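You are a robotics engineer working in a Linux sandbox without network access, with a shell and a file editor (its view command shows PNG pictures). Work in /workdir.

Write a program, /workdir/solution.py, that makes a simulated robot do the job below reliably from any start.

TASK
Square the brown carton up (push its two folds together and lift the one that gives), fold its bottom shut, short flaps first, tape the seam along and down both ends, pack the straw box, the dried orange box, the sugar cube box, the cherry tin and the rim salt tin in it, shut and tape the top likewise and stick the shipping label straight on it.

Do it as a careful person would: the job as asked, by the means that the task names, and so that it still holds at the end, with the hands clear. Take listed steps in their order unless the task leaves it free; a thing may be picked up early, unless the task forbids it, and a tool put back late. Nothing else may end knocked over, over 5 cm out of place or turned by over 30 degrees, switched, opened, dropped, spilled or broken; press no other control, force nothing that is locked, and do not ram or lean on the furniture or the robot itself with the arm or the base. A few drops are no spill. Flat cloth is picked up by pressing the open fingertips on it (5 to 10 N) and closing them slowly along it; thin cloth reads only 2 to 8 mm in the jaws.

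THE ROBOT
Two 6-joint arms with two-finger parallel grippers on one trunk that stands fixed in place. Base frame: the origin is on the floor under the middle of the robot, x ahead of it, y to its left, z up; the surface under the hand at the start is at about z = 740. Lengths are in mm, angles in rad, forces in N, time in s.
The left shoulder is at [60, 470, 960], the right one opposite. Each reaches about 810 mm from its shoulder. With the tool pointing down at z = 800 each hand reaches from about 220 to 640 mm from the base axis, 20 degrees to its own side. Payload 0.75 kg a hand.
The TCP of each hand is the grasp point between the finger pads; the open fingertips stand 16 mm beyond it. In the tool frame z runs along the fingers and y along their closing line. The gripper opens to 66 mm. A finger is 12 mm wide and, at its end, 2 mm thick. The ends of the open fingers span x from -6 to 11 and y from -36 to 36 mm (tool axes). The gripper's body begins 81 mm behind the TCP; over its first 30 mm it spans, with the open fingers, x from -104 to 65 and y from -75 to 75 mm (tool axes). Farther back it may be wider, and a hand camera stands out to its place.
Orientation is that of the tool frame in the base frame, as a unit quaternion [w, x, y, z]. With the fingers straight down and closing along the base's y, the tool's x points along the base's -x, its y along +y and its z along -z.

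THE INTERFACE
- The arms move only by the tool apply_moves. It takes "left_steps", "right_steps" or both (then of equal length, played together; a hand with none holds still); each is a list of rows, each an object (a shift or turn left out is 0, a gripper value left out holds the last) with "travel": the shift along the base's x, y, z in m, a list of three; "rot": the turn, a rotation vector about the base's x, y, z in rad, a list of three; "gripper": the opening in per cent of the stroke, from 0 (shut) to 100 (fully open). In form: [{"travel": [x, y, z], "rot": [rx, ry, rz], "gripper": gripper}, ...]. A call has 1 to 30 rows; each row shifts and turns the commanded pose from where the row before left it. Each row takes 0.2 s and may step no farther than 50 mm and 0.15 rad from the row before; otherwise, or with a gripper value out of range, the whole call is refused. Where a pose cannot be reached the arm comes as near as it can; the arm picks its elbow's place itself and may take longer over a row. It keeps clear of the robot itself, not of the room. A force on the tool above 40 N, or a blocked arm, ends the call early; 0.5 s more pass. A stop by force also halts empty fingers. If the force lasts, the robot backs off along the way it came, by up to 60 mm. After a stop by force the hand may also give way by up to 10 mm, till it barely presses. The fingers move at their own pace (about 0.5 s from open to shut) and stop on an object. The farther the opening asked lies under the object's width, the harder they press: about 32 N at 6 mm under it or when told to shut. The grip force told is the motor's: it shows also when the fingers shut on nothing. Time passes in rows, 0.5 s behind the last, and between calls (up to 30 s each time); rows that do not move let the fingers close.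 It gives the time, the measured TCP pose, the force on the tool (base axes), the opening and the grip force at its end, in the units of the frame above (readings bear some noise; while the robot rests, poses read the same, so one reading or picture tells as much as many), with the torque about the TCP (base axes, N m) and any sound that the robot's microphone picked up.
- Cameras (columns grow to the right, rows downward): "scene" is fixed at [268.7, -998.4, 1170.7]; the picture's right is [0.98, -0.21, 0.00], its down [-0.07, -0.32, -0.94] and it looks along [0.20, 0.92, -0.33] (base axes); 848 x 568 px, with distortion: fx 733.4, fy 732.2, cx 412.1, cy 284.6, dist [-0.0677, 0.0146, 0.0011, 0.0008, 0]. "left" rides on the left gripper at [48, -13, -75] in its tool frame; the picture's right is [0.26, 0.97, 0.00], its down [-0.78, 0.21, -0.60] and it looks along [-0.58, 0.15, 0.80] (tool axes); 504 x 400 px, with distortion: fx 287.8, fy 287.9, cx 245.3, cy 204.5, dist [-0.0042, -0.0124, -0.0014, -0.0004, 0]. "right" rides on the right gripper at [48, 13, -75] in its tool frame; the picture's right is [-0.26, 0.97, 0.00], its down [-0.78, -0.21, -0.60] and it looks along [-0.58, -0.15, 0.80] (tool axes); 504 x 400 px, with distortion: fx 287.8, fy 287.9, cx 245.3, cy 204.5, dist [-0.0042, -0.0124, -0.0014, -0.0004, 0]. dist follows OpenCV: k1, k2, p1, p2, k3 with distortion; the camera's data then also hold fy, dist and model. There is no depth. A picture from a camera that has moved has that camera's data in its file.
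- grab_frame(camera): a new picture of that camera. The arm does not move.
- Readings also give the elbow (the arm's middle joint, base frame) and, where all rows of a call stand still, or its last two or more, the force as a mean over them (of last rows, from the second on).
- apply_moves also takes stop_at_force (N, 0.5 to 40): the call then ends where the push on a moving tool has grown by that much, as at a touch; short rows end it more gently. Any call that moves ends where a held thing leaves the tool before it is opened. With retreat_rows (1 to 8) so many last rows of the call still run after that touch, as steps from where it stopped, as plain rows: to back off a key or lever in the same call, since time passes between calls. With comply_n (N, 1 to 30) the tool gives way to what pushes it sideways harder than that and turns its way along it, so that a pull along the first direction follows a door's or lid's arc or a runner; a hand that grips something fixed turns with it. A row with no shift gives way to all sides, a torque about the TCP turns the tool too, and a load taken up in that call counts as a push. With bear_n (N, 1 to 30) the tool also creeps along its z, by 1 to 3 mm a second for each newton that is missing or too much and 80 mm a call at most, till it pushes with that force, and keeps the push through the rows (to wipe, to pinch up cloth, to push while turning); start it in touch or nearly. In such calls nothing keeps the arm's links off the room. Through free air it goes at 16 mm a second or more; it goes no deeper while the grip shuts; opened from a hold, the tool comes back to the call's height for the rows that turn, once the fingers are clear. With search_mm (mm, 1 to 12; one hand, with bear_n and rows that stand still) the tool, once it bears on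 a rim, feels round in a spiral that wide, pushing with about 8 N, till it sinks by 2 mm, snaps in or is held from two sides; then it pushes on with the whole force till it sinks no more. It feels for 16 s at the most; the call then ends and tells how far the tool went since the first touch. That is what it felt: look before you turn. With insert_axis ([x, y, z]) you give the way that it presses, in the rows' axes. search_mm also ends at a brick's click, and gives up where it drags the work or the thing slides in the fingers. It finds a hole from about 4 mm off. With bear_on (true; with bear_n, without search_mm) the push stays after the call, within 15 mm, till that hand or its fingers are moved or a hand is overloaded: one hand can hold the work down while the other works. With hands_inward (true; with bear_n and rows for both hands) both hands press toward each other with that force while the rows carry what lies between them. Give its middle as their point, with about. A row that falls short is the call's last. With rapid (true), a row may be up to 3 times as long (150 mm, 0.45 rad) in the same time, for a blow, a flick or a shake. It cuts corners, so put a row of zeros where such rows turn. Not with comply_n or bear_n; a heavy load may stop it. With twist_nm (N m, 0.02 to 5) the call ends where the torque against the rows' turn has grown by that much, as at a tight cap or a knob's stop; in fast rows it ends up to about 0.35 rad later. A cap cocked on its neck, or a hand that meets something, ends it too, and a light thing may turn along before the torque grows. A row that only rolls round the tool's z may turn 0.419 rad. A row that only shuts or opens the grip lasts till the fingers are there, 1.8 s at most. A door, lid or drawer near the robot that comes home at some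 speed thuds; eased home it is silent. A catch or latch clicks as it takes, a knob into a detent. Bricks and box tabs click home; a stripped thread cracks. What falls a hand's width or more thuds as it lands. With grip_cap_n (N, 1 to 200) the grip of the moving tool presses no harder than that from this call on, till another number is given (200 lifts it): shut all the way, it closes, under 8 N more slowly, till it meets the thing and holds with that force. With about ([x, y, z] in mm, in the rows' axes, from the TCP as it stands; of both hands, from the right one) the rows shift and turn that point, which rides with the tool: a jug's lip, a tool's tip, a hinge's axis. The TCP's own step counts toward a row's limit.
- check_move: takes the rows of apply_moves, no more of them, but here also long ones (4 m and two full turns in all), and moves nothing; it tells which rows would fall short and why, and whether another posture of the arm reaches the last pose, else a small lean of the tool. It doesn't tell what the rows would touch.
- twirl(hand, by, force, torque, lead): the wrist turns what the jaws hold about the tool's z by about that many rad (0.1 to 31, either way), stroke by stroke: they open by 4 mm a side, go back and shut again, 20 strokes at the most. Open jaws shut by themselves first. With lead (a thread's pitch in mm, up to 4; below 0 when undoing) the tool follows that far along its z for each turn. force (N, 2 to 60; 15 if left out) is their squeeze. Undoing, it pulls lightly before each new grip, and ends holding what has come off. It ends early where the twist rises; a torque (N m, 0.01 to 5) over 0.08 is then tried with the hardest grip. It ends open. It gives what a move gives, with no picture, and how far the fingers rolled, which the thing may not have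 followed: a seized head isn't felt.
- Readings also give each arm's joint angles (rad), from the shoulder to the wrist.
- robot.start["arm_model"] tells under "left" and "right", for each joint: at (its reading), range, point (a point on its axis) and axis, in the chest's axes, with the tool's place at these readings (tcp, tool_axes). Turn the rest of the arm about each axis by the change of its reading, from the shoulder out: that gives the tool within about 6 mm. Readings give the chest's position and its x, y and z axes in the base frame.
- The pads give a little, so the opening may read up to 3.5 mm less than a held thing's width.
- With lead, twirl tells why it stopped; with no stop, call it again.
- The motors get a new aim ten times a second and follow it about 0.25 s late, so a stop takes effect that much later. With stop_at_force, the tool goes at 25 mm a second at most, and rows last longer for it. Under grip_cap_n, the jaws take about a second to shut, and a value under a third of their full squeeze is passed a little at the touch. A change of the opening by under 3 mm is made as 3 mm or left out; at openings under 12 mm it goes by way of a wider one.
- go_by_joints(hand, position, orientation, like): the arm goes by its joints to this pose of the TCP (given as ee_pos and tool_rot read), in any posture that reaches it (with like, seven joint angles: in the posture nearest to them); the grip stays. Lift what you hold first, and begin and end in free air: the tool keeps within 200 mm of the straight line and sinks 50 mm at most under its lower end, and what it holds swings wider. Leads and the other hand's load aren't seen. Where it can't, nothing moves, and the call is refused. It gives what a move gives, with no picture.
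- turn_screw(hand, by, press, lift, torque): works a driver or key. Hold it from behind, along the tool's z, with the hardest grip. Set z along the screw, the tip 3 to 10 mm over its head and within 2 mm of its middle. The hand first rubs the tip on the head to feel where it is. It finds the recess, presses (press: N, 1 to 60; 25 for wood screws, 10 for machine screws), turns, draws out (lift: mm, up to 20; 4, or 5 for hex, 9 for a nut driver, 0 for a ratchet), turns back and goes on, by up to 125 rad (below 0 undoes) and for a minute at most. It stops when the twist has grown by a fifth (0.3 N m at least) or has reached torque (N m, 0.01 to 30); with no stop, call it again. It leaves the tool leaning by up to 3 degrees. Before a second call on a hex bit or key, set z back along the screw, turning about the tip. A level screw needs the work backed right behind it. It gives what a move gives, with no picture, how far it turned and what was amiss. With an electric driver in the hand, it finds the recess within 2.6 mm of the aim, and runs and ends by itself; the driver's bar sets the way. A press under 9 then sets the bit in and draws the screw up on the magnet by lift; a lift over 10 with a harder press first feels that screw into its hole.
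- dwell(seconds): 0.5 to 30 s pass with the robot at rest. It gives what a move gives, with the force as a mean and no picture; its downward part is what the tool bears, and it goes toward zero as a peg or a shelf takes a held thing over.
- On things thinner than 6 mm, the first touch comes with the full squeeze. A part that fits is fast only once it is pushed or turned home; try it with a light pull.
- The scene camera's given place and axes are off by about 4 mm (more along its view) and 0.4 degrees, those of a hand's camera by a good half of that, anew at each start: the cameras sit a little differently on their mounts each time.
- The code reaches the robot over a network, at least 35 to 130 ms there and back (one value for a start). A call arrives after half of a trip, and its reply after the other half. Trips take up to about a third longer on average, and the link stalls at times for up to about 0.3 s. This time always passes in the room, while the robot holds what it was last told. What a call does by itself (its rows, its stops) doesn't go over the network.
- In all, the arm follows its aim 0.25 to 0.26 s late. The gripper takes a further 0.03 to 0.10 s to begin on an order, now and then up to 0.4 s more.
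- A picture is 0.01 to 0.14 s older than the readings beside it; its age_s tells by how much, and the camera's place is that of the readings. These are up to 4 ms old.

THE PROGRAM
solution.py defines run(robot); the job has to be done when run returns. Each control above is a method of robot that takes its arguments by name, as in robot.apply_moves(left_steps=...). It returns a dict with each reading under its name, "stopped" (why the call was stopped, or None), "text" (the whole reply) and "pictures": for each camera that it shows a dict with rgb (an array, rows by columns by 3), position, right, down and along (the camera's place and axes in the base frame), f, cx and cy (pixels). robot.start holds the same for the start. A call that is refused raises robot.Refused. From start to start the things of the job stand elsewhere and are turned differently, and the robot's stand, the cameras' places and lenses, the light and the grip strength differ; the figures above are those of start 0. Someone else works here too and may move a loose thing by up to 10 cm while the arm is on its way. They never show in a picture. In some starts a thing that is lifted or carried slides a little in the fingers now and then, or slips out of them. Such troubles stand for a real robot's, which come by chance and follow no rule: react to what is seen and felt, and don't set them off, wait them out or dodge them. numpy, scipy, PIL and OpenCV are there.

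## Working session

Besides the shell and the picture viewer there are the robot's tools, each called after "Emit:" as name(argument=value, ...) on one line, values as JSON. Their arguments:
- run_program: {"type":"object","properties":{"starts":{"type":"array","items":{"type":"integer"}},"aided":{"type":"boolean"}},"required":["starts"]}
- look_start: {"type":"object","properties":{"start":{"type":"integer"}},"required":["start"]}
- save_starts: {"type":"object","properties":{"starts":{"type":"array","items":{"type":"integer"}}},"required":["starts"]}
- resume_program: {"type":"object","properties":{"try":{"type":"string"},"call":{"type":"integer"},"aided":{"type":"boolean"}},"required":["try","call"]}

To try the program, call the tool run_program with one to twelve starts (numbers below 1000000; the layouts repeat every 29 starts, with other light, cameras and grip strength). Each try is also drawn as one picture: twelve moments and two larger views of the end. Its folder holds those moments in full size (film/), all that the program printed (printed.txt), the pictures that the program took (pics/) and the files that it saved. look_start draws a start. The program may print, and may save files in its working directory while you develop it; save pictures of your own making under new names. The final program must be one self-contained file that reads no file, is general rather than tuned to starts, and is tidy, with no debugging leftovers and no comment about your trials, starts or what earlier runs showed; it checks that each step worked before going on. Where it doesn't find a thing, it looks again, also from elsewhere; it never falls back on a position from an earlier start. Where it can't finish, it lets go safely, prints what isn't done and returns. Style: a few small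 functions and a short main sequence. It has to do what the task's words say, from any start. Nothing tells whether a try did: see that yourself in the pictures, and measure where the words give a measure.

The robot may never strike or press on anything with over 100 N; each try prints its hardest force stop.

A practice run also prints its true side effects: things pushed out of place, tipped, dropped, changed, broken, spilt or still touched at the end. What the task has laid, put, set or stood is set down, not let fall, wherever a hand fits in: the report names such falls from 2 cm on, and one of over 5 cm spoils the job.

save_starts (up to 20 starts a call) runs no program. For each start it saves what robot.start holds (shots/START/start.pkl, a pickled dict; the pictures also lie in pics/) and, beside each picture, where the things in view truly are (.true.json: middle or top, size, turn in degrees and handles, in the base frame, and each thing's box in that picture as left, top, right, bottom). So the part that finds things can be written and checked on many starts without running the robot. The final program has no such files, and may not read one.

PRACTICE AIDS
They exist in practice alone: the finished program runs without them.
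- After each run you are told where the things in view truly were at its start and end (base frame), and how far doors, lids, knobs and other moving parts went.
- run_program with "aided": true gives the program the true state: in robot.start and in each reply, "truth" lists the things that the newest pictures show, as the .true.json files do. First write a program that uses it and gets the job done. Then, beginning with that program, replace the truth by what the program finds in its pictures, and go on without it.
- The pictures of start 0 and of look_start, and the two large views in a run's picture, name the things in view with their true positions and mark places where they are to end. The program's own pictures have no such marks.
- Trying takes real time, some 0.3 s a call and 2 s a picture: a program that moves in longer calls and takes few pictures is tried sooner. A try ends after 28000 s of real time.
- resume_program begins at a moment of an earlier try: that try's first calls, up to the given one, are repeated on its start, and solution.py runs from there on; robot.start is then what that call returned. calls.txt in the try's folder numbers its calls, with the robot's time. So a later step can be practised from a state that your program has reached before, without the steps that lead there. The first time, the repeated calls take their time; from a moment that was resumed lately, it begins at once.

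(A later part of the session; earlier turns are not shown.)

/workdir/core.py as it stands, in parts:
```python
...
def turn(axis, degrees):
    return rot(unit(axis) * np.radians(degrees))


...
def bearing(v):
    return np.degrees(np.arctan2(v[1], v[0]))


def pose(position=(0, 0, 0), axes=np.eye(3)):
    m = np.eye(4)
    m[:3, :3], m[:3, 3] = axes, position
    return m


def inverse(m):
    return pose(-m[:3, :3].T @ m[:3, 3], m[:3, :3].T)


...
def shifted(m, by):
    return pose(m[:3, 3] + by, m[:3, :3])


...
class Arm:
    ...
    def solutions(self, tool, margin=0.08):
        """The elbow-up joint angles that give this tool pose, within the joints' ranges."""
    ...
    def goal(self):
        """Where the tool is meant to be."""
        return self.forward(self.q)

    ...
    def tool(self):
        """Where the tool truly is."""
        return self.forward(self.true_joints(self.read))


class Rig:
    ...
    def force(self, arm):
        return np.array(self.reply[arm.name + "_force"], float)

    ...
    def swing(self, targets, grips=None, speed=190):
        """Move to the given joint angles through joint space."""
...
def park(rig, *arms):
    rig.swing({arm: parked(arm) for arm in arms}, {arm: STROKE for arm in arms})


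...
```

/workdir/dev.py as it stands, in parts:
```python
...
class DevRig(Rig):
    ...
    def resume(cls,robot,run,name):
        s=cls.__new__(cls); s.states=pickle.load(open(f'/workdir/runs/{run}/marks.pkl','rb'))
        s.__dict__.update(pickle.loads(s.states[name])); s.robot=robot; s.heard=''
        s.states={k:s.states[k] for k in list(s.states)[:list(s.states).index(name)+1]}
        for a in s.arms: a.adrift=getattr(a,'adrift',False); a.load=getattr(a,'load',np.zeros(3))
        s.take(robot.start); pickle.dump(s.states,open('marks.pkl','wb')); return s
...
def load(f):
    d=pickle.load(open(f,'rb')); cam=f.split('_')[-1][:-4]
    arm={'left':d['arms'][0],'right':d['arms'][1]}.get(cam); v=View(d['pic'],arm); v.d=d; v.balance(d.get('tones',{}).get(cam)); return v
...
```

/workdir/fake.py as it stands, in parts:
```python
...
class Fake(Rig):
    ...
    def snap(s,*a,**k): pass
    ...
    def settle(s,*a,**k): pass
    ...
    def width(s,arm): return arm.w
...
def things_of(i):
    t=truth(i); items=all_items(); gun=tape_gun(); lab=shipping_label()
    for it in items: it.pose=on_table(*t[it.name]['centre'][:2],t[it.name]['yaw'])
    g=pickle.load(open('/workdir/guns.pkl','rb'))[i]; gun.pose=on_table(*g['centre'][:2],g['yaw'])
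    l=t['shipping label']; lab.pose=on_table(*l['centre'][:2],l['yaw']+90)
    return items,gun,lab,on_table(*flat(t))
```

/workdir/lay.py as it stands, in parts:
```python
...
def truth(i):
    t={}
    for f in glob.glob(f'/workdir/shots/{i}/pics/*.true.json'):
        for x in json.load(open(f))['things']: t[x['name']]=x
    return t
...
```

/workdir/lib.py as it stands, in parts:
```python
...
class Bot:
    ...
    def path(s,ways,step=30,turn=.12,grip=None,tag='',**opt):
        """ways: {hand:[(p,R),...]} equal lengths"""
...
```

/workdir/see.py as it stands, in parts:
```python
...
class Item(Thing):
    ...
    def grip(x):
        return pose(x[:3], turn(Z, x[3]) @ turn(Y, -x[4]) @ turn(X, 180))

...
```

```bash
cd /workdir && cat dev.py gun.py && cat solution.py && cat pr.sh && sed -n 372,400p core.py
```

```text
import pickle,sys,os
from core import *
np.set_printoptions(suppress=True,linewidth=200,precision=2)
class DevRig(Rig):
    n=0; verbose=True
    def __init__(s,robot):
        s.truth={}; s.mem={}; s.states={}; super().__init__(robot)
    def take(s,r):
        s.seen=[]
        for t in r.get('truth') or []: s.truth[t['name']]=t; s.seen.append(t['name'])
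        return super().take(r)
    def call(s,control,**k):
        r=super().call(control,**k); s.n+=1
        if control=='apply_moves':
            with open('load.pkl','ab') as f: pickle.dump([(a.name,a.q,a.true_joints(a.read),a.slack,s.force(a),np.array(r[a.name+'_wrist_torque'])) for a in s.arms],f)
        extra=[l for l in r['text'].split('\n') if not l.startswith(('stops so far','left_','right_','time_s','chest','left joints','right joints','pictures','truth'))]
        if extra and control!='grab_frame': print(f'  #{s.n} >>',extra)
        return r
    def show(s,tag='',*arms):
        for a in arms or s.arms:
            t,g=a.tool,a.goal
            print(f"#{s.n} {tag} {a.name[0]} p{np.round(t[:3,3]).astype(int)} e{np.round(t[:3,3]-g[:3,3],1)} er{np.round(np.degrees(rotvec(t[:3,:3]@g[:3,:3].T)),1)} F{np.round(s.force(a)).astype(int)} w{s.width(a)} q{np.round(a.read,1)}")
    def snap(s,cam='scene',tag=''):
        cam=getattr(cam,'name',cam)
        r=s.call('grab_frame',camera=cam); p=r['pictures'][cam]; name=f'p_{s.n:03d}{tag}_{cam}'
        cv2.imwrite(name+'.png',p['rgb'][:,:,::-1])
        pickle.dump(dict(pic=p,truth=r.get('truth'),r={k:v for k,v in s.reply.items() if k not in('pictures','truth')},arms=s.arms,tones=s.tones),open(name+'.pkl','wb'))
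        return p
    def look(s,arm=None,tag=''):
        name=arm.name if arm else 'scene'
        view=View(s.snap(name,tag),arm); s.tones.setdefault(name,view.balance(s.tones.get(name))); return view
    def angles(s,tag=''):
        import io,contextlib
        b=io.StringIO()
        with contextlib.redirect_stdout(b): s._angles('')
        l=b.getvalue().split(' ',1)[1].strip(); print(f'#{s.n} {tag}',l if l!=getattr(s,'_last','') else '='); s._last=l
    def _angles(s,tag=''):
        t=s.truth; c=t.get('brown carton',{}); i=t.get('brown carton inside',{})
        short=lambda k:''.join(w[0] if w not in('back','bottom') else {'back':'k','bottom':'B'}[w] for w in k.split()[2:]).replace('tf','T').replace('Bf','B')
        print(f'#{s.n} {tag}','front' ,c.get('centre') if 'brown carton' in s.seen else None,c.get('yaw'),c.get('tilt'),'in',i.get('top'),i.get('yaw'),' '.join(f"{short(k)}={t[k]['now']:.{1 if 'wall' in k else 0}f}" for k in sorted(s.seen) if 'now' in t[k] and 'carton' in k and abs(t[k]['now'])>.9 and 'back wall' not in k))
    def item(s,it,tag,arm=None,grip=None):
        t=s.truth.get({'tape gun':'red tape gun'}.get(it.name,it.name),{}); fresh='' if t.get('name') in s.seen else 'STALE'
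        out=f"#{s.n} {it.name[:6]} {tag} true {t.get('centre')} {t.get('yaw')} tilt {t.get('tilt')} {fresh}"
        if tag=='seen': out+=f" est {np.round(it.dbg[1],1)} score {it.dbg[0]:.2f} m {it.dbg[2]:.2f}"
        if arm: out+=f" w {s.width(arm)} e {np.round(arm.tool[:3,3]-arm.goal[:3,3],1)} F {np.round(s.force(arm))}"
        if grip is not None: out+=f" held {np.round(apply(arm.tool@inverse(grip),Z*it.size[2]/2),1)}"
        print(out)
    def where(s,C,square=0,flaps=()):
        print(f'#{s.n} located',np.round(C[:3,3],1),round(bearing(C[:3,0])-90,1),'sq',round(square,1),np.round(flaps),'m',round(s.dbg[1],2),end=' | '); s.angles()
    def mark(s,name):
        while name in s.states: name+='2'
        d={k:v for k,v in s.__dict__.items() if k not in('robot','reply','states')}
        s.states[name]=pickle.dumps(d); pickle.dump(s.states,open('marks.pkl','wb')); print(f'== mark {name} at call {s.n}')
    @classmethod
    def resume(cls,robot,run,name):
        s=cls.__new__(cls); s.states=pickle.load(open(f'/workdir/runs/{run}/marks.pkl','rb'))
        s.__dict__.update(pickle.loads(s.states[name])); s.robot=robot; s.heard=''
        s.states={k:s.states[k] for k in list(s.states)[:list(s.states).index(name)+1]}
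        for a in s.arms: a.adrift=getattr(a,'adrift',False); a.load=getattr(a,'load',np.zeros(3))
        s.take(robot.start); pickle.dump(s.states,open('marks.pkl','wb')); return s
DOWN=turn(Y,180)
def cal0(rig):
    rig.left.offset=np.radians([0.53,-0.1,0.1,-0.14,-2.0,0.3]); rig.left.mount=vec(3.8,1.4,-3.6,*np.radians([.19,-.43,0]))
    rig.right.offset=np.radians([1.48,0.0,-0.02,-3.08,-1.0,1.97]); rig.right.mount=vec(-1.9,-.2,2.5,*np.radians([-.25,-.15,0]))
    for a in rig.arms: rig.resync(a)
def viewpose(arm,eye,at,down):
    return pose(eye,axes_from(np.array(at,float)-eye,y=np.array(down,float)))@inverse(arm.camera)
def load(f):
    d=pickle.load(open(f,'rb')); cam=f.split('_')[-1][:-4]
    arm={'left':d['arms'][0],'right':d['arms'][1]}.get(cam); v=View(d['pic'],arm); v.d=d; v.balance(d.get('tones',{}).get(cam)); return v
def ortho(v,frame,ur,vr,s=3,grid=20,gamma=.55):
    """picture of the xy plane of frame; x to the right, y up"""
    u=np.arange(ur[0],ur[1],1/s); w=np.arange(vr[1],vr[0],-1/s); U,V=np.meshgrid(u,w)
    uv=v.project(apply(frame,np.stack([U,V,0*U],-1))).astype(np.float32)
    im=cv2.remap(v.rgb[:,:,::-1],uv[...,0],uv[...,1],cv2.INTER_CUBIC); im=np.clip(255*(im/255.)**gamma,0,255).astype(np.uint8); o=im.copy()
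    for a in range(int(np.ceil(ur[0]/grid))*grid,ur[1],grid):
        c=int((a-ur[0])*s); cv2.line(o,(c,0),(c,9999),(0,255,0),1); cv2.putText(im,str(a),(c+2,12),0,.4,(0,255,255),1)
    for a in range(int(np.ceil(vr[0]/grid))*grid,vr[1],grid):
        c=int((vr[1]-a)*s); cv2.line(o,(0,c),(9999,c),(0,255,0),1); cv2.putText(im,str(a),(2,c-2),0,.4,(0,255,255),1)
    return cv2.addWeighted(im,.75,o,.25,0)

def overlay(v,parts,colours=None,size=200,pad=14,reach=3):
    marks,at,n=outline(v,parts,spacing=4)
    if len(at)<5: return None
    c=(at.min(0)+at.max(0))/2; r=np.ptp(at,axis=0).max()/2+pad; s=size/2/r
    M=np.array([[s,0,size/2-s*c[0]],[0,s,size/2-s*c[1]]]); im=cv2.warpAffine(v.rgb[:,:,::-1],M,(size,size),flags=cv2.INTER_CUBIC)
    im=np.clip(255*(im/255.)**.7,0,255).astype(np.uint8); P=lambda p:tuple(np.round(M@np.r_[p,1]).astype(int).tolist())
    if colours:
        f,e=find_steps(*colours(v),at,n,reach)
        for p in e[f]: cv2.circle(im,P(p),1,(255,0,0),-1)
    for p in at: cv2.circle(im,P(p),0,(0,255,0),-1)
    return im
def sheet(ims,cols,name='/workdir/v/m.png'):
    ims=[i for i in ims if i is not None]; ims+=[ims[0]*0]*(-len(ims)%cols)
    cv2.imwrite(name,np.vstack([np.hstack(ims[k:k+cols]) for k in range(0,len(ims),cols)]))
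from dev import *
from steps import *
ROLLER=vec(142,-50,0)
def gun_at(roller,s,psi):
    u=-Z*cos(psi)-s*sin(psi); w=np.cross(Z,s)
    return pose(roller,axes_from(w,x=u))@pose(-ROLLER)
def gs(g,tag=''):
    t=g.truth['red tape gun']; R=g.right
    print(g.n,tag,'gun',t['centre'],t['yaw'],t['tilt'],'in hand',np.round(apply(inverse(R.tool),np.array([t['centre'],t['handles'][0]])+(4,-2,0))).tolist() if 'red tape gun' in g.seen else None,{k:g.truth[k] for k in g.seen if 'tape' in k and 'gun' not in k})
def held(g):
    T=g.truth['red tape gun']; p=apply(inverse(g.right.tool),np.array([T['centre'],T['handles'][0]])+(4,-2,0)); d=p[0]-p[1]
    beta=np.degrees(np.arctan2(d[2],d[0])); w=unit(np.cross(d,-Y)); u=turn(w,-np.degrees(np.arctan2(17,93.5)))@unit(d)
    return inverse(pose(p[0],np.column_stack([u,np.cross(w,u),w]))),beta
def dense(key,step=25):
    out=[key[0]]
    for a,b in zip(key,key[1:]):
        a,b=np.array(a,float),np.array(b,float); n=int(np.ceil(max(np.linalg.norm((b-a)[:2]),abs(b-a)[2]*3.3)/step))
        out+=[a+(b-a)*(i+1)/n for i in range(n)]
    return out
class Tp:
    def __init__(t,g,c,h):
        t.g,t.c,t.s=g,vec(*c),level(h+90); t.known=set(g.truth); t.H,_=held(g)
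    def P(t,a,z,psi,x=0): return gun_at(t.c+t.s*a+Z*z+np.cross(Z,t.s)*x,t.s,psi)@t.H
    def rip(t): return 'heard: rip' in t.g.reply['text']
    def rep(t,tag,ang=True):
        g=t.g; R=g.right; h,b=held(g); r=apply(R.tool@inverse(h),ROLLER)-t.c; F=g.force(R); u=(R.tool@inverse(h))[:3,0]
        print(f'#{g.n} {tag} beta {b:.0f} roller along {r@t.s:.0f} across {r@np.cross(Z,t.s):.0f} z {r[2]:.0f} psi {np.degrees(np.arctan2(-u@t.s,-u[2])):.0f} F {F@t.s:.0f} {F[2]:.0f}',{k:g.truth[k] for k in g.seen if k not in t.known} or '',end=' ')
        g.angles() if ang else print()
def _gun(g,tag=''):
    T=g.truth['red tape gun']; H,b=held(g); R=g.right
    print(f'#{g.n} {tag} gun',T['centre'],T['yaw'],T['tilt'],T['foot_top_z'][0],'grip at',np.round(H[:3,3],1),f'beta {b:.1f} w {g.width(R)} F',g.reply['right_gripper_force'],'e',np.round(R.tool[:3,3]-R.goal[:3,3]),np.round(R.read[3:],2),'' if 'red tape gun' in g.seen else 'STALE')
DevRig.gun=_gun
def true_gun(g):
    T=g.truth['red tape gun']; return pose(np.array(T['centre'])+(4,-2,0),turn(Z,T['yaw']))
def _tp(g,C,stage):
    R=g.right; h,b=held(g); G=inverse(C)@R.tool@inverse(h); r=apply(G,ROLLER); u=G[:3,0]; F=g.force(R)@C[:3,:3]
    e=(R.tool[:3,3]-R.goal[:3,3])@C[:3,:3]
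    print(f'#{g.n} to {np.round(stage).astype(int)} beta {b:.0f} roller {r[0]:.0f} {ON_BOTTOM-r[2]:.0f} across {r[1]:.0f} psi {np.degrees(np.arctan2(-u[0],-u[2])):.0f} F {F[0]:.0f} {F[2]:.0f} e {np.round(e)}',end=' '); g.angles()
DevRig.tp=_tp
import sys; sys.path.insert(0,'/workdir')
from gun import *
from job import *
def run(robot):
    g=DevRig(robot); b=g.mem['bench']=Bench(g)
    for t in (*b.items,b.gun,b.label): g.item(t,'seen')
    print(b.flat[:2,3],np.round([b.short,b.taping,b.packing]).tolist()); g.mark('bench')
    erect(g,b)
#!/bin/bash
# pr.sh run_startN from to
awk -v a=${2:-0} -v b=${3:-9999} '{ if (match($0,/#[0-9]+/)) n=substr($0,RSTART+1,RLENGTH-1)+0; if (n>=a && n<=b) print }' /workdir/runs/$1/printed.txt | grep -v '^  File\|^    ' | sed 's/\.0\b//g' | cut -c1-${4:-190}
        depth = np.maximum(c[..., 2], 5)
        x, y = c[..., 0] / depth, c[..., 1] / depth
        k1, k2, p1, p2, k3 = self.dist
        r2 = np.minimum(x * x + y * y, 1.6)
        scale = 1 + r2 * (k1 + r2 * (k2 + r2 * k3))
        u = x * scale + 2 * p1 * x * y + p2 * (r2 + 2 * x * x)
        v = y * scale + p1 * (r2 + 2 * y * y) + 2 * p2 * x * y
        return np.stack([u, v], -1) * self.matrix[[0, 1], [0, 1]] + self.matrix[:2, 2]

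    def sample(self, image, points, outside=0):
        uv = self.project(points)
        return map_coordinates(image, [uv[..., 1], uv[..., 0]], order=1, cval=outside)

    def on_level(self, pixels, z):
        flat = cv2.undistortPoints(np.asarray(pixels, float).reshape(-1, 1, 2), self.matrix, self.dist).reshape(-1, 2)
        rays = np.c_[flat, np.ones(len(flat))] @ self.pose[:3, :3].T
        return self.pose[:3, 3] + rays * ((z - self.pose[2, 3]) / rays[:, 2:])


# ---------------------------------------------------------------- fitting shapes to pictures

CUBE = np.array([[i, j, k] for i in (-0.5, 0.5) for j in (-0.5, 0.5) for k in (-0.5, 0.5)])


def block(centre, size, axes=np.eye(3)):
    return np.asarray(centre, float) + (CUBE * size) @ axes.T


def drum(centre, diameter, height):
```

```bash
cd /workdir && cat fake.py t15.py; ls runs | tail -8; cat runs/085_start11/printed.txt | tail -30
```

```text
"""offline reach + collision check"""
from lay import *
from scipy.spatial.distance import cdist
import functools
def boxpts(lo,hi,n=(3,3,2)): return np.stack(np.meshgrid(*[np.linspace(a,b,k) for a,b,k in zip(lo,hi,n)],indexing='ij'),-1).reshape(-1,3)
@functools.cache
def handpts(w):
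    P=[boxpts((-22,-75,-105),(22,75,-78),(2,7,2)),boxpts((45,-30,-97),(65,30,-75),(2,3,2)),boxpts((-103,-22,-135),(-60,22,-98),(3,3,3)),boxpts((-30,-30,-200),(30,30,-105),(2,2,4))]
    for s in(1,-1):
        for z,xs,t in((16,(-1.2,8.6),2),(-6,(-7,12.9),11.7),(-28,(-17,20),17),(-50,(-27,27),20),(-78,(-27,27),20)):
            P.append([(x,s*(w/2+y),z) for x in xs for y in(0,t)])
    return np.vstack(P)
def sd(P,M,size):
    q=np.abs(apply(inverse(M),P))-np.array(size)/2
    return np.linalg.norm(np.maximum(q,0),axis=-1)+np.minimum(q.max(-1),0)
def obstacles(i):
    t=truth(i); F=on_table(*flat(t)); O={}
    for k,v in t.items():
        if 'carton' in k or 'label' in k or 'gun' in k: continue
        O[k]=(pose(v['centre'],turn(Z,v['yaw'])),v['size'])
    l=t['shipping label']; M=pose(l['centre'],turn(Z,l['yaw']+90))
    O['label']=(M,(114,76,2)); O['feeder']=(M@pose((26,0,-38)),(106,100,74))
    G=F@pose((39,-313,29),turn(Z,5))
    if os.path.exists('/workdir/guns.pkl'):
        g=pickle.load(open('/workdir/guns.pkl','rb')).get(i)
        if g is not None: G=pose(g['centre'],turn(Z,g['yaw']))
    O['roll']=(G@pose((36.5,9.5,-2)),(100,100,54)); O['handle']=(G@pose((-88,-17,0)),(130,20,36)); O['nose']=(G@pose((115,-35,0)),(80,56,58))
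    O['platform']=(pose((32,0,683)),(300,1600,300)); O['table']=(pose((600,0,690)),(700,2000,100))
    O['leaflet']=(F@pose((215+45,-50,120),turn(Y,22)),(4,330,260))
    return O,F,G
class Fake(Rig):
    def __init__(s,i):
        s.i=i; s.O,s.F,s.G=obstacles(i); s.left,s.right=s.arms=Arm('left',1),Arm('right',-1); s.mem={}; s.tag=''; s.near={}; s.skip=set(); s.worst={}; s.held={}
        for a in s.arms: a.q=a.read=parked(a); a.w=66
    def angles(s,tag=''): s.tag=tag or s.tag
    def show(s,*a): pass
    def snap(s,*a,**k): pass
    def mark(s,*a): pass
    def call(s,*a,**k): pass
    def settle(s,*a,**k): pass
    def jump(s,arm,q): arm.q=arm.read=q
    def width(s,arm): return arm.w
    def body(s,arm):
        T,pts,_=arm.chain(arm.q); sh,el,wr=pts[0],pts[2],pts[3]
        H=apply(T,handpts(arm.w)); A=np.vstack([np.linspace(wr,el,7),np.linspace(el,sh,6)[1:4]])
        if arm in s.held: H=np.vstack([H,apply(T,s.held[arm])])
        return np.vstack([H,A]),np.r_[np.zeros(len(H)),np.full(len(A),38)]
    def note(s,k,d):
        k=k+'/'+s.fn
        if d<s.near.get(k,(1e9,))[0]: s.near[k]=(d,s.tag)
    def play(s,tracks,grips=None,loads=None,**o):
        for a,w in (grips or {}).items(): a.w=w
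        f=sys._getframe(1)
        while f.f_code.co_name in('move','go','swing','grip','bear','both','above','press','lift','roll','<genexpr>'): f=f.f_back
        s.fn=f.f_code.co_name; O=[(k,inverse(M),np.array(z)/2) for k,(M,z) in s.O.items() if k not in s.skip]
        Rm=np.array([o[1][:3,:3].T for o in O]); Tm=np.array([o[1][:3,3] for o in O])[:,None]; Hm=np.array([o[2] for o in O])[:,None]; B={}
        for i in range(max(map(len,tracks.values()))):
            for a,tr in tracks.items():
                q=tr[min(i,len(tr)-1)]; s.note(a.name[0]+'-jointstep',15-np.abs(q-a.q).max()*30); a.q=a.read=q
                P,r=B[a]=s.body(a); D=np.abs(P@Rm+Tm)-Hm; E=np.maximum(D,0); D=(np.sqrt((E*E).sum(-1))+np.minimum(D.max(-1),0)-r).min(1)
                for (k,_,_),d in zip(O,D):
                    if d<20: s.note(a.name[0]+'-'+k,d+(10 if k=='table' else 0))
                s.note(a.name[0]+'-reach',605-np.linalg.norm(a.chain(q)[1][3]-a.shoulder))
                s.note(a.name[0]+'-range',np.degrees(min((q-LOW).min(),(HIGH-q).min())))
            (P,r),(Q,u)=[B[a] if a in B else B.setdefault(a,s.body(a)) for a in s.arms]
            if P[:,1].min()-Q[:,1].max()<100: s.note('arms',(cdist(P,Q)-r[:,None]-u).min()-8)
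        return True
def check(fn,layouts=range(29),lim=8,quiet=False):
    B={}
    for i in layouts:
        g=Fake(i)
        try: fn(g)
        except Failed as e: B.setdefault(f'FAIL@{g.tag}:{str(e)[:14]}',[]).append(str(i))
        for k,(d,t) in g.near.items():
            if d<lim: B.setdefault(f'{k}@{t}',[]).append(f'{i}:{d:.0f}')
    if not quiet:
        for k,v in B.items(): print('  ',k,' '.join(v[:12]),f'(+{len(v)-12})' if len(v)>12 else '')
    return B

from see import *
def things_of(i):
    t=truth(i); items=all_items(); gun=tape_gun(); lab=shipping_label()
    for it in items: it.pose=on_table(*t[it.name]['centre'][:2],t[it.name]['yaw'])
    g=pickle.load(open('/workdir/guns.pkl','rb'))[i]; gun.pose=on_table(*g['centre'][:2],g['yaw'])
    l=t['shipping label']; lab.pose=on_table(*l['centre'][:2],l['yaw']+90)
    return items,gun,lab,on_table(*flat(t))
from fake import *
import job,see
from job import *
def stub(g):
    def find(s,views): s.dbg=0,0,0; s.pose=on_table(*s.pose[:2,3],bearing(s.pose[:3,0])); return True
    Thing.find=find
    Fake.look=lambda s,arm=None:None
    def item(s,it,tag,arm=None,grip=None):
        s.tag=it.name[:3]+'-'+tag
        if tag=='seen': s.O.pop(it.name,0); s.cur=it
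        if tag=='left' and not s.O.get('carton'): s.O[it.name]=it.solids()[0]
    Fake.item=item; Fake.where=Fake.tp=lambda *a:0; Fake.dbg=0
    Fake.gun=lambda s,t:(setattr(s,'tag','gun-'+t),s.skip.update(('roll','handle','nose')) if t!='let go' else s.skip.clear())
    def mark(s,n): s.tag='after-'+n
    Fake.mark=mark
    Fake.width=lambda s,arm:s.cur.size[1]
    def loc(rig,guess,upper=(0,0,0,0),arms=None):
        arms=arms or rig.arms; t=rig.tag; rig.tag='locate'
        for back,aside in((60,230),(130,120))[:3-len(arms)]:
            rig.swing({arm: aim_camera(arm, guess[:3, 3], [(-back - more, (aside + more) * arm.side, 330) for more in (0, 50, 100)]) for arm in arms})
        rig.tag='after-locate-'+t
        return guess,90,upper
    job.locate=loc; job.gun_in_hand=lambda rig:pose((-52,-16,-4),turn(Y,-47)@turn(X,180))
def whole(g):
    stub(g); b=Bench.__new__(Bench); b.items,b.gun,b.label,b.flat=things_of(g.i); b.plan(g)
    erect(g,b); close_end(g,b); turn_upright(g,b)
    for it in b.items:
        g.O['carton']=upright_solid(b.carton); g.O['carton']=(g.O['carton'][0]@pose(Z*-200),(1,1,1)); pack(g,b,b.carton,it)
    g.O.pop('carton'); close_end(g,b)
def one(i):
    import io,contextlib
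    with contextlib.redirect_stdout(io.StringIO()): return check(whole,[i],6,True)
if __name__=='__main__':
    import multiprocessing as mp; B={}
    for b in mp.Pool(2).map(one,[int(a) for a in sys.argv[1:]] or range(29),1):
        for k,v in b.items(): B.setdefault(k,[]).extend(v)
    for k,v in B.items():
        if 'carton' not in k and 'handle/take' not in k and 'arms/fold_long' not in k: print('  ',k,' '.join(v[:12]),f'(+{len(v)-12})' if len(v)>12 else '')
081_start0
082_start0
083_start0
084_start0
085_start11
085_start19
085_start24
085_start9
#57 sugar  lifted true [576.0, 176.0, 976.0] 165.0 tilt 0  w 45.1 e [ 0.4  0.6 -3.5] F [-1.  2. -7.] held [571.8 181.5 976.5]
#61 sugar  over true [478.0, 203.0, 787.0] 119.0 tilt 1  w 45.1 e [ 0.5 -0.5 -0.7] F [ 3. -2.  3.]
#62 sugar  down true [483.0, 194.0, 755.0] 119.0 tilt 0  w 45.1 e [-0.   0.9  0.4] F [-8.  6.  4.]
#63 sugar  open true [483.0, 194.0, 755.0] 119.0 tilt 0  w 59.1 e [-0.4  0.8  0.3] F [-3.  2. -0.]
#64 sugar  left true [483.0, 194.0, 755.0] 119.0 tilt 0  w 59.1 e [-0.5 -0.3 -1. ] F [-10.   6.  -3.]
== mark cleared at call 67
  #75 >> ['stopped in row 9 (left hand): the force on the tool passed its limit at 40 N (the readings are from after the stop); the commanded pose is now the measured one']
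Traceback (most recent call last):
  File "solution.py", line 8, in run
    erect(g,b)
    ~~~~~^^^^^
  File "/workdir/job.py", line 181, in erect
    lying, square, _ = locate(rig, square_up(rig, bench.flat)); rig.where(lying, square)
                                   ~~~~~~~~~^^^^^^^^^^^^^^^^^
  File "/workdir/steps.py", line 53, in square_up
    both(rig, [hands(*stage) for stage in ((2, 8), (6, 25), (10, 25))], speed=25); rig.angles('10')
    ~~~~^^^^^^^^^^^^^^^^^^^^^^^^^^^^^^^^^^^^^^^^^^^^^^^^^^^^^^^^^^^^^^^^^^^^^^^^^
  File "/workdir/steps.py", line 30, in both
    return rig.move(dict(zip(rig.arms, zip(*pairs))), **options)
           ~~~~~~~~^^^^^^^^^^^^^^^^^^^^^^^^^^^^^^^^^^^^^^^^^^^^^
  File "/workdir/core.py", line 273, in move
    self.play({arm: track[1:] for arm, track in tracks.items()}, grips, **options)
    ~~~~~~~~~^^^^^^^^^^^^^^^^^^^^^^^^^^^^^^^^^^^^^^^^^^^^^^^^^^^^^^^^^^^^^^^^^^^^^
  File "/workdir/core.py", line 261, in play
    raise Failed(f"a move was cut short: {reply['stopped'] or 'out of reach'}")
core.Failed: a move was cut short: stopped in row 9 (left hand): the force on the tool passed its limit at 40 N (the readings are from after the stop); the commanded pose is now the measured one
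```

```bash
cd /workdir && python3 -c "
import json,glob
for i in (0,3,7):
    for f in sorted(glob.glob(f'shots/{i}/pics/*.true.json')):
        d=json.load(open(f))
        d=d if isinstance(d,list) else d.get('things',d)
        for t in d:
            if 'label' in t['name']: print(i,f.split('/')[-1],t)
"; ls runs/084_start0 | head -80; cat lay.py; cat mont.py
```

```text
0 000_left.true.json {'name': 'shipping label', 'centre': [565.0, -505.0, 815.0], 'size': [76.0, 114.0, 0.0], 'yaw': -90.0, 'tilt': 0, 'foot_top_z': [814.0, 816.0]}
0 000_right.true.json {'name': 'shipping label', 'centre': [565.0, -505.0, 815.0], 'size': [76.0, 114.0, 0.0], 'yaw': -90.0, 'tilt': 0, 'foot_top_z': [814.0, 816.0], 'box': [46, 276, 77, 303]}
0 000_scene.true.json {'name': 'shipping label', 'centre': [565.0, -505.0, 815.0], 'size': [76.0, 114.0, 0.0], 'yaw': -90.0, 'tilt': 0, 'foot_top_z': [814.0, 816.0], 'box': [557, 438, 719, 505]}
3 000_left.true.json {'name': 'shipping label', 'centre': [515.0, -455.0, 815.0], 'size': [76.0, 114.0, 0.0], 'yaw': -90.0, 'tilt': 0, 'foot_top_z': [814.0, 816.0]}
3 000_right.true.json {'name': 'shipping label', 'centre': [515.0, -455.0, 815.0], 'size': [76.0, 114.0, 0.0], 'yaw': -90.0, 'tilt': 0, 'foot_top_z': [814.0, 816.0]}
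3 000_scene.true.json {'name': 'shipping label', 'centre': [515.0, -455.0, 815.0], 'size': [76.0, 114.0, 0.0], 'yaw': -90.0, 'tilt': 0, 'foot_top_z': [814.0, 816.0], 'box': [578, 394, 726, 447]}
7 000_left.true.json {'name': 'shipping label', 'centre': [465.0, -455.0, 815.0], 'size': [76.0, 114.0, 0.0], 'yaw': -90.0, 'tilt': 0, 'foot_top_z': [814.0, 816.0]}
7 000_right.true.json {'name': 'shipping label', 'centre': [465.0, -455.0, 815.0], 'size': [76.0, 114.0, 0.0], 'yaw': -90.0, 'tilt': 0, 'foot_top_z': [814.0, 816.0], 'box': [-18, 330, -10, 336]}
7 000_scene.true.json {'name': 'shipping label', 'centre': [465.0, -455.0, 815.0], 'size': [76.0, 114.0, 0.0], 'yaw': -90.0, 'tilt': 0, 'foot_top_z': [814.0, 816.0], 'box': [636, 376, 724, 430]}
calls.txt
film
film.png
load.pkl
marks.pkl
p_004_left.pkl
p_004_left.png
p_007_right.pkl
p_007_right.png
p_010_left.pkl
p_010_left.png
p_012_left.pkl
p_012_left.png
p_014_left.pkl
p_014_left.png
p_016_left.pkl
p_016_left.png
p_019_left.pkl
p_019_left.png
p_021_left.pkl
p_021_left.png
p_023_left.pkl
p_023_left.png
p_025_left.pkl
p_025_left.png
p_028_right.pkl
p_028_right.png
p_030_right.pkl
p_030_right.png
p_032_right.pkl
p_032_right.png
p_035_right.pkl
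p_035_right.png
p_037_right.pkl
p_037_right.png
p_039_right.pkl
p_039_right.png
p_041_right.pkl
p_041_right.png
p_043_right.pkl
p_043_right.png
p_047_left.pkl
p_047_left.png
p_049_right.pkl
p_049_right.png
p_052_left.pkl
p_052_left.png
p_071_left.pkl
p_071_left.png
p_074_left.pkl
p_074_left.png
p_091_left.pkl
p_091_left.png
p_093_left.pkl
p_093_left.png
p_116_left.pkl
p_116_left.png
p_117_right.pkl
p_117_right.png
p_131_left.pkl
p_131_left.png
p_132_right.pkl
p_132_right.png
p_142_left.pkl
p_142_left.png
p_143_right.pkl
p_143_right.png
p_154_left.pkl
p_154_left.png
p_155_right.pkl
p_155_right.png
p_185_scene.pkl
p_185_scene.png
p_192_scene.pkl
p_192_scene.png
p_196_right.pkl
p_196_right.png
p_198_right.pkl
p_198_right.png
p_200_right.pkl
from dev import *
import json,glob
def truth(i):
    t={}
    for f in glob.glob(f'/workdir/shots/{i}/pics/*.true.json'):
        for x in json.load(open(f))['things']: t[x['name']]=x
    return t
def flat(t):
    k='brown carton inside'
    if 'brown carton' in t: c=t['brown carton']; p=vec(*c['centre'][:2],0); h=c['yaw']+90
    else: c=t[k]; h=c['yaw']+90; p=vec(*c['top'][:2],0)+turn(Z,h)@X*45
    p=p-turn(Z,h)@Y*85; return p[0],p[1],h
if __name__=='__main__':
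  W=np.full((5*330,6*330,3),255,np.uint8)
  for i in range(29):
    t=truth(i); x,y,h=flat(t); im=W[(i//6)*330:(i//6+1)*330,(i%6)*330:(i%6+1)*330]
    px=lambda p:np.round(np.stack([165-p[...,1]/4.4,300-(p[...,0]-100)/3.2*.727-60],-1)).astype(np.int32)
    def rect(x,y,h,a,b,col): cv2.polylines(im,[px(apply(on_table(x,y,h),[(-a/2,-b/2,0),(a/2,-b/2,0),(a/2,b/2,0),(-a/2,b/2,0)]))],True,col,1)
    rect(x,y,h,274,410,(0,90,160)); rect(100,0,0,164,1400,(90,90,90))
    for k,v in t.items():
        if 'carton' not in k and 'size' in v and 'centre' in v: rect(*v['centre'][:2],v['yaw'],*v['size'][:2],(0,0,255) if 'gun' in k else (200,0,0) if 'label' in k else (0,130,0))
    cv2.circle(im,tuple(px(vec(450,0,0))),2,(0,0,0),-1); cv2.putText(im,f'{i}: {x:.0f},{y:.0f},{h:.0f}',(5,40),0,.55,(0,0,0),1)
  cv2.imwrite('v/lay.png',np.vstack([W[r*330+20:r*330+240] for r in range(5)]))
import sys,glob,cv2,numpy as np,os
# mont.py run pattern cols scale
run=sorted(glob.glob(f'/workdir/runs/{sys.argv[1]}*'))[-1] if sys.argv[1]!='last' else sorted(glob.glob('/workdir/runs/*'),key=os.path.getmtime)[-1]
fs=sorted(sum([glob.glob(f'{run}/{p}') for p in sys.argv[2].split(',')],[])); cols=int(sys.argv[3]); H=int(sys.argv[4])
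ims=[]
for f in fs:
    im=cv2.imread(f); s=H/im.shape[0]
    im=cv2.resize(im,None,fx=s,fy=s,interpolation=cv2.INTER_CUBIC if s>1 else cv2.INTER_AREA)
    im=np.clip(255*(im/255.)**.75,0,255).astype(np.uint8)
    cv2.putText(im,os.path.basename(f)[:-4],(5,18),0,.6,(0,255,255),2); ims.append(im)
W=max(i.shape[1] for i in ims)
ims=[np.pad(i,((0,H-i.shape[0]),(0,W-i.shape[1]),(0,0))) for i in ims]
while len(ims)%cols: ims.append(ims[0]*0)
cv2.imwrite('/workdir/v/m.png',np.vstack([np.hstack(ims[i:i+cols]) for i in range(0,len(ims),cols)])); print(run,len(fs))
```

View /workdir/start0/pics/000_scene.png

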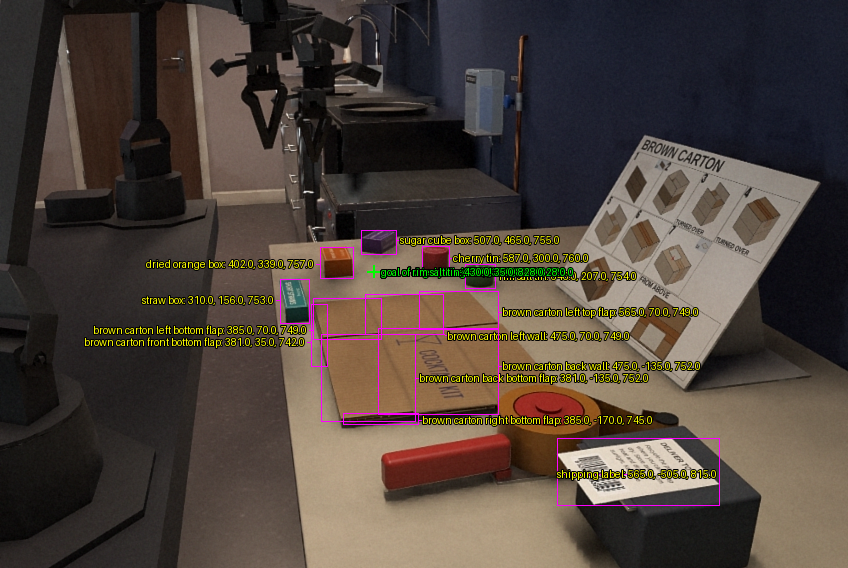

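```bash
cd /workdir && cat > l1.py <<'EOF'
from fake import *
for i in range(29):
    items,gun,lab,F=things_of(i)
    L=lab.pose; g=inverse(L)@gun.pose
    print(i,'lab',np.round(L[:2,3]),round(bearing(L[:3,0])),'gun rel',np.round(g[:2,3]),round(bearing(g[:3,0])),'flat',np.round(F[:2,3]),round(bearing(F[:3,0])))
EOF
python3 l1.py; python3 - <<'EOF'
import sys; sys.path.insert(0,'/workdir')
from dev import *
v=load('/workdir/runs/084_start0/p_049_right.pkl')
im=cv2.resize(v.rgb[:,:,::-1],None,fx=2,fy=2,interpolation=cv2.INTER_CUBIC); cv2.imwrite('/workdir/v/m.png',np.clip(255*(im/255.)**.7,0,255).astype(np.uint8))
EOF
```

```text
0 lab [ 565. -505.] 0 gun rel [-45. 133.] 8 flat [475. -50.] 0
1 lab [ 454. -432.] 2 gun rel [151. 203.] -1 flat [458.  40.] 5
2 lab [ 565. -455.] 0 gun rel [-50. 146.] 8 flat [475.   0.] 0
3 lab [ 515. -455.] 0 gun rel [-38. 155.] 5 flat [425.   0.] 0
4 lab [ 603. -524.] -19 gun rel [-43. 176.] 20 flat [466. -99.] 2
5 lab [ 615. -415.] -13 gun rel [-153.  160.] 9 flat [378.  64.] 15
6 lab [ 442. -594.] 34 gun rel [195. 122.] -38 flat [ 421. -137.] 13
7 lab [ 465. -455.] 0 gun rel [-53. 148.] -1 flat [375.   0.] 0
8 lab [ 515. -455.] 0 gun rel [-37. 126.] -5 flat [425.   0.] 0
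9 lab [ 615. -355.] 0 gun rel [-43. 138.] -5 flat [525. 100.] 0
10 lab [ 515. -455.] 0 gun rel [-35. 116.] -4 flat [425.   0.] 0
11 lab [ 564. -554.] 32 gun rel [ 32. 248.] -27 flat [396. -64.] 27
12 lab [ 386. -570.] -25 gun rel [ 85. 194.] 17 flat [ 461. -132.] -15
13 lab [ 470. -509.] -7 gun rel [ 57. 161.] -2 flat [443. -10.] 16
14 lab [ 565. -505.] 0 gun rel [-44. 111.] 5 flat [475. -50.] 0
15 lab [ 565. -505.] 0 gun rel [-42. 145.] 6 flat [475. -50.] 0
16 lab [ 390. -481.] -34 gun rel [-31. 195.] 37 flat [391. -27.] -3
17 lab [ 478. -448.] 8 gun rel [ 70. 187.] -26 flat [422.  30.] -18
18 lab [ 565. -505.] 0 gun rel [-52. 154.] -8 flat [475. -50.] 0
19 lab [ 465. -555.] 0 gun rel [-43. 138.] 6 flat [ 375. -100.] 0
20 lab [ 565. -505.] 0 gun rel [-51. 141.] 7 flat [475. -50.] 0
21 lab [ 502. -482.] -26 gun rel [-75. 190.] 13 flat [404. -31.] 0
22 lab [ 553. -491.] 5 gun rel [-65. 199.] 7 flat [383. -20.] -1
23 lab [ 407. -463.] -18 gun rel [ 73. 160.] 10 flat [434. -36.] 10
24 lab [ 411. -461.] 29 gun rel [128. 175.] -12 flat [397.  30.] 3
25 lab [ 557. -450.] 9 gun rel [ 45. 186.] -15 flat [435.  43.] 15
26 lab [ 538. -546.] 33 gun rel [ 81. 184.] -35 flat [384. -67.] -14
27 lab [ 515. -455.] 0 gun rel [-45. 157.] 5 flat [425.   0.] 0
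28 lab [ 496. -475.] -28 gun rel [-140.  111.] 21 flat [385. -13.] 7
```

View /workdir/v/m.png

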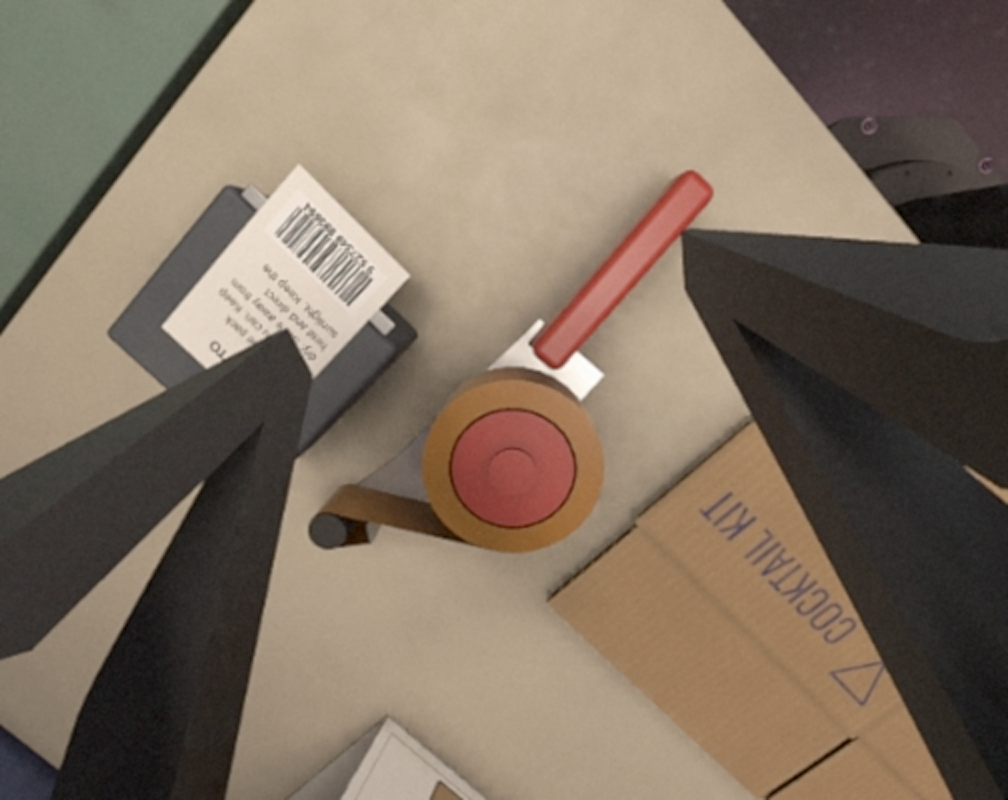

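```bash
cd /workdir
cat > solution.py <<'EOF'
import sys; sys.path.insert(0,'/workdir')
from gun import *
from job import *
def label_grip(askew,pitch,roll=1,depth=12,aside=0):
    return pose((depth-57,aside,75),turn(Y,pitch)@turn(Z,askew)@np.column_stack([Y*roll,Z*roll,X]))@pose((-3.7,0,-16))
def lab(g,tag):
    t=g.truth['shipping label']; R=g.right
    print(f'#{g.n} {tag}',{k:v for k,v in t.items() if k not in('name','box')},'w',g.width(R),'e',np.round(R.tool[:3,3]-R.goal[:3,3],1),'F',np.round(g.force(R)),np.round(R.read,2))
def run(robot):
    g=DevRig.resume(robot,'084_start0','bench'); b=g.mem['bench']; R=g.right
    park(g,g.left)
    L=b.label.pose; print(L)
    T=L@label_grip(45,20,aside=-15,depth=15)
    print([np.round(q,2) for q in R.solutions(T)])
    pre=T@pose(-Z*40)
    q=min(R.solutions(shifted(pre,Z*120)),key=lambda q:abs(q[3])+abs(q[5])*.3)
    g.swing({R:q},{R:24})
    g.go(R,pre); g.settle(R); g.go(R,T,speed=50); g.settle(R); lab(g,'at'); g.snap(); g.snap(R)
    g.grip(R,0); lab(g,'pinched'); g.snap(); g.snap(R)
    for k,d in enumerate([(0,0,15),(5,0,35),(15,0,60),(20,0,100),(0,0,160)]):
        g.go(R,shifted(T,L[:3,:3]@vec(*d)),speed=50); lab(g,f'up{k}'); g.snap()
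    g.snap(R)
    g.go(R,shifted(T,vec(-60,150,160)),speed=150); lab(g,'carried'); g.snap(); g.snap(R)
    g.grip(R,20); lab(g,'opened'); g.snap(); g.snap(R)
EOF
```

```text
(no output)
```

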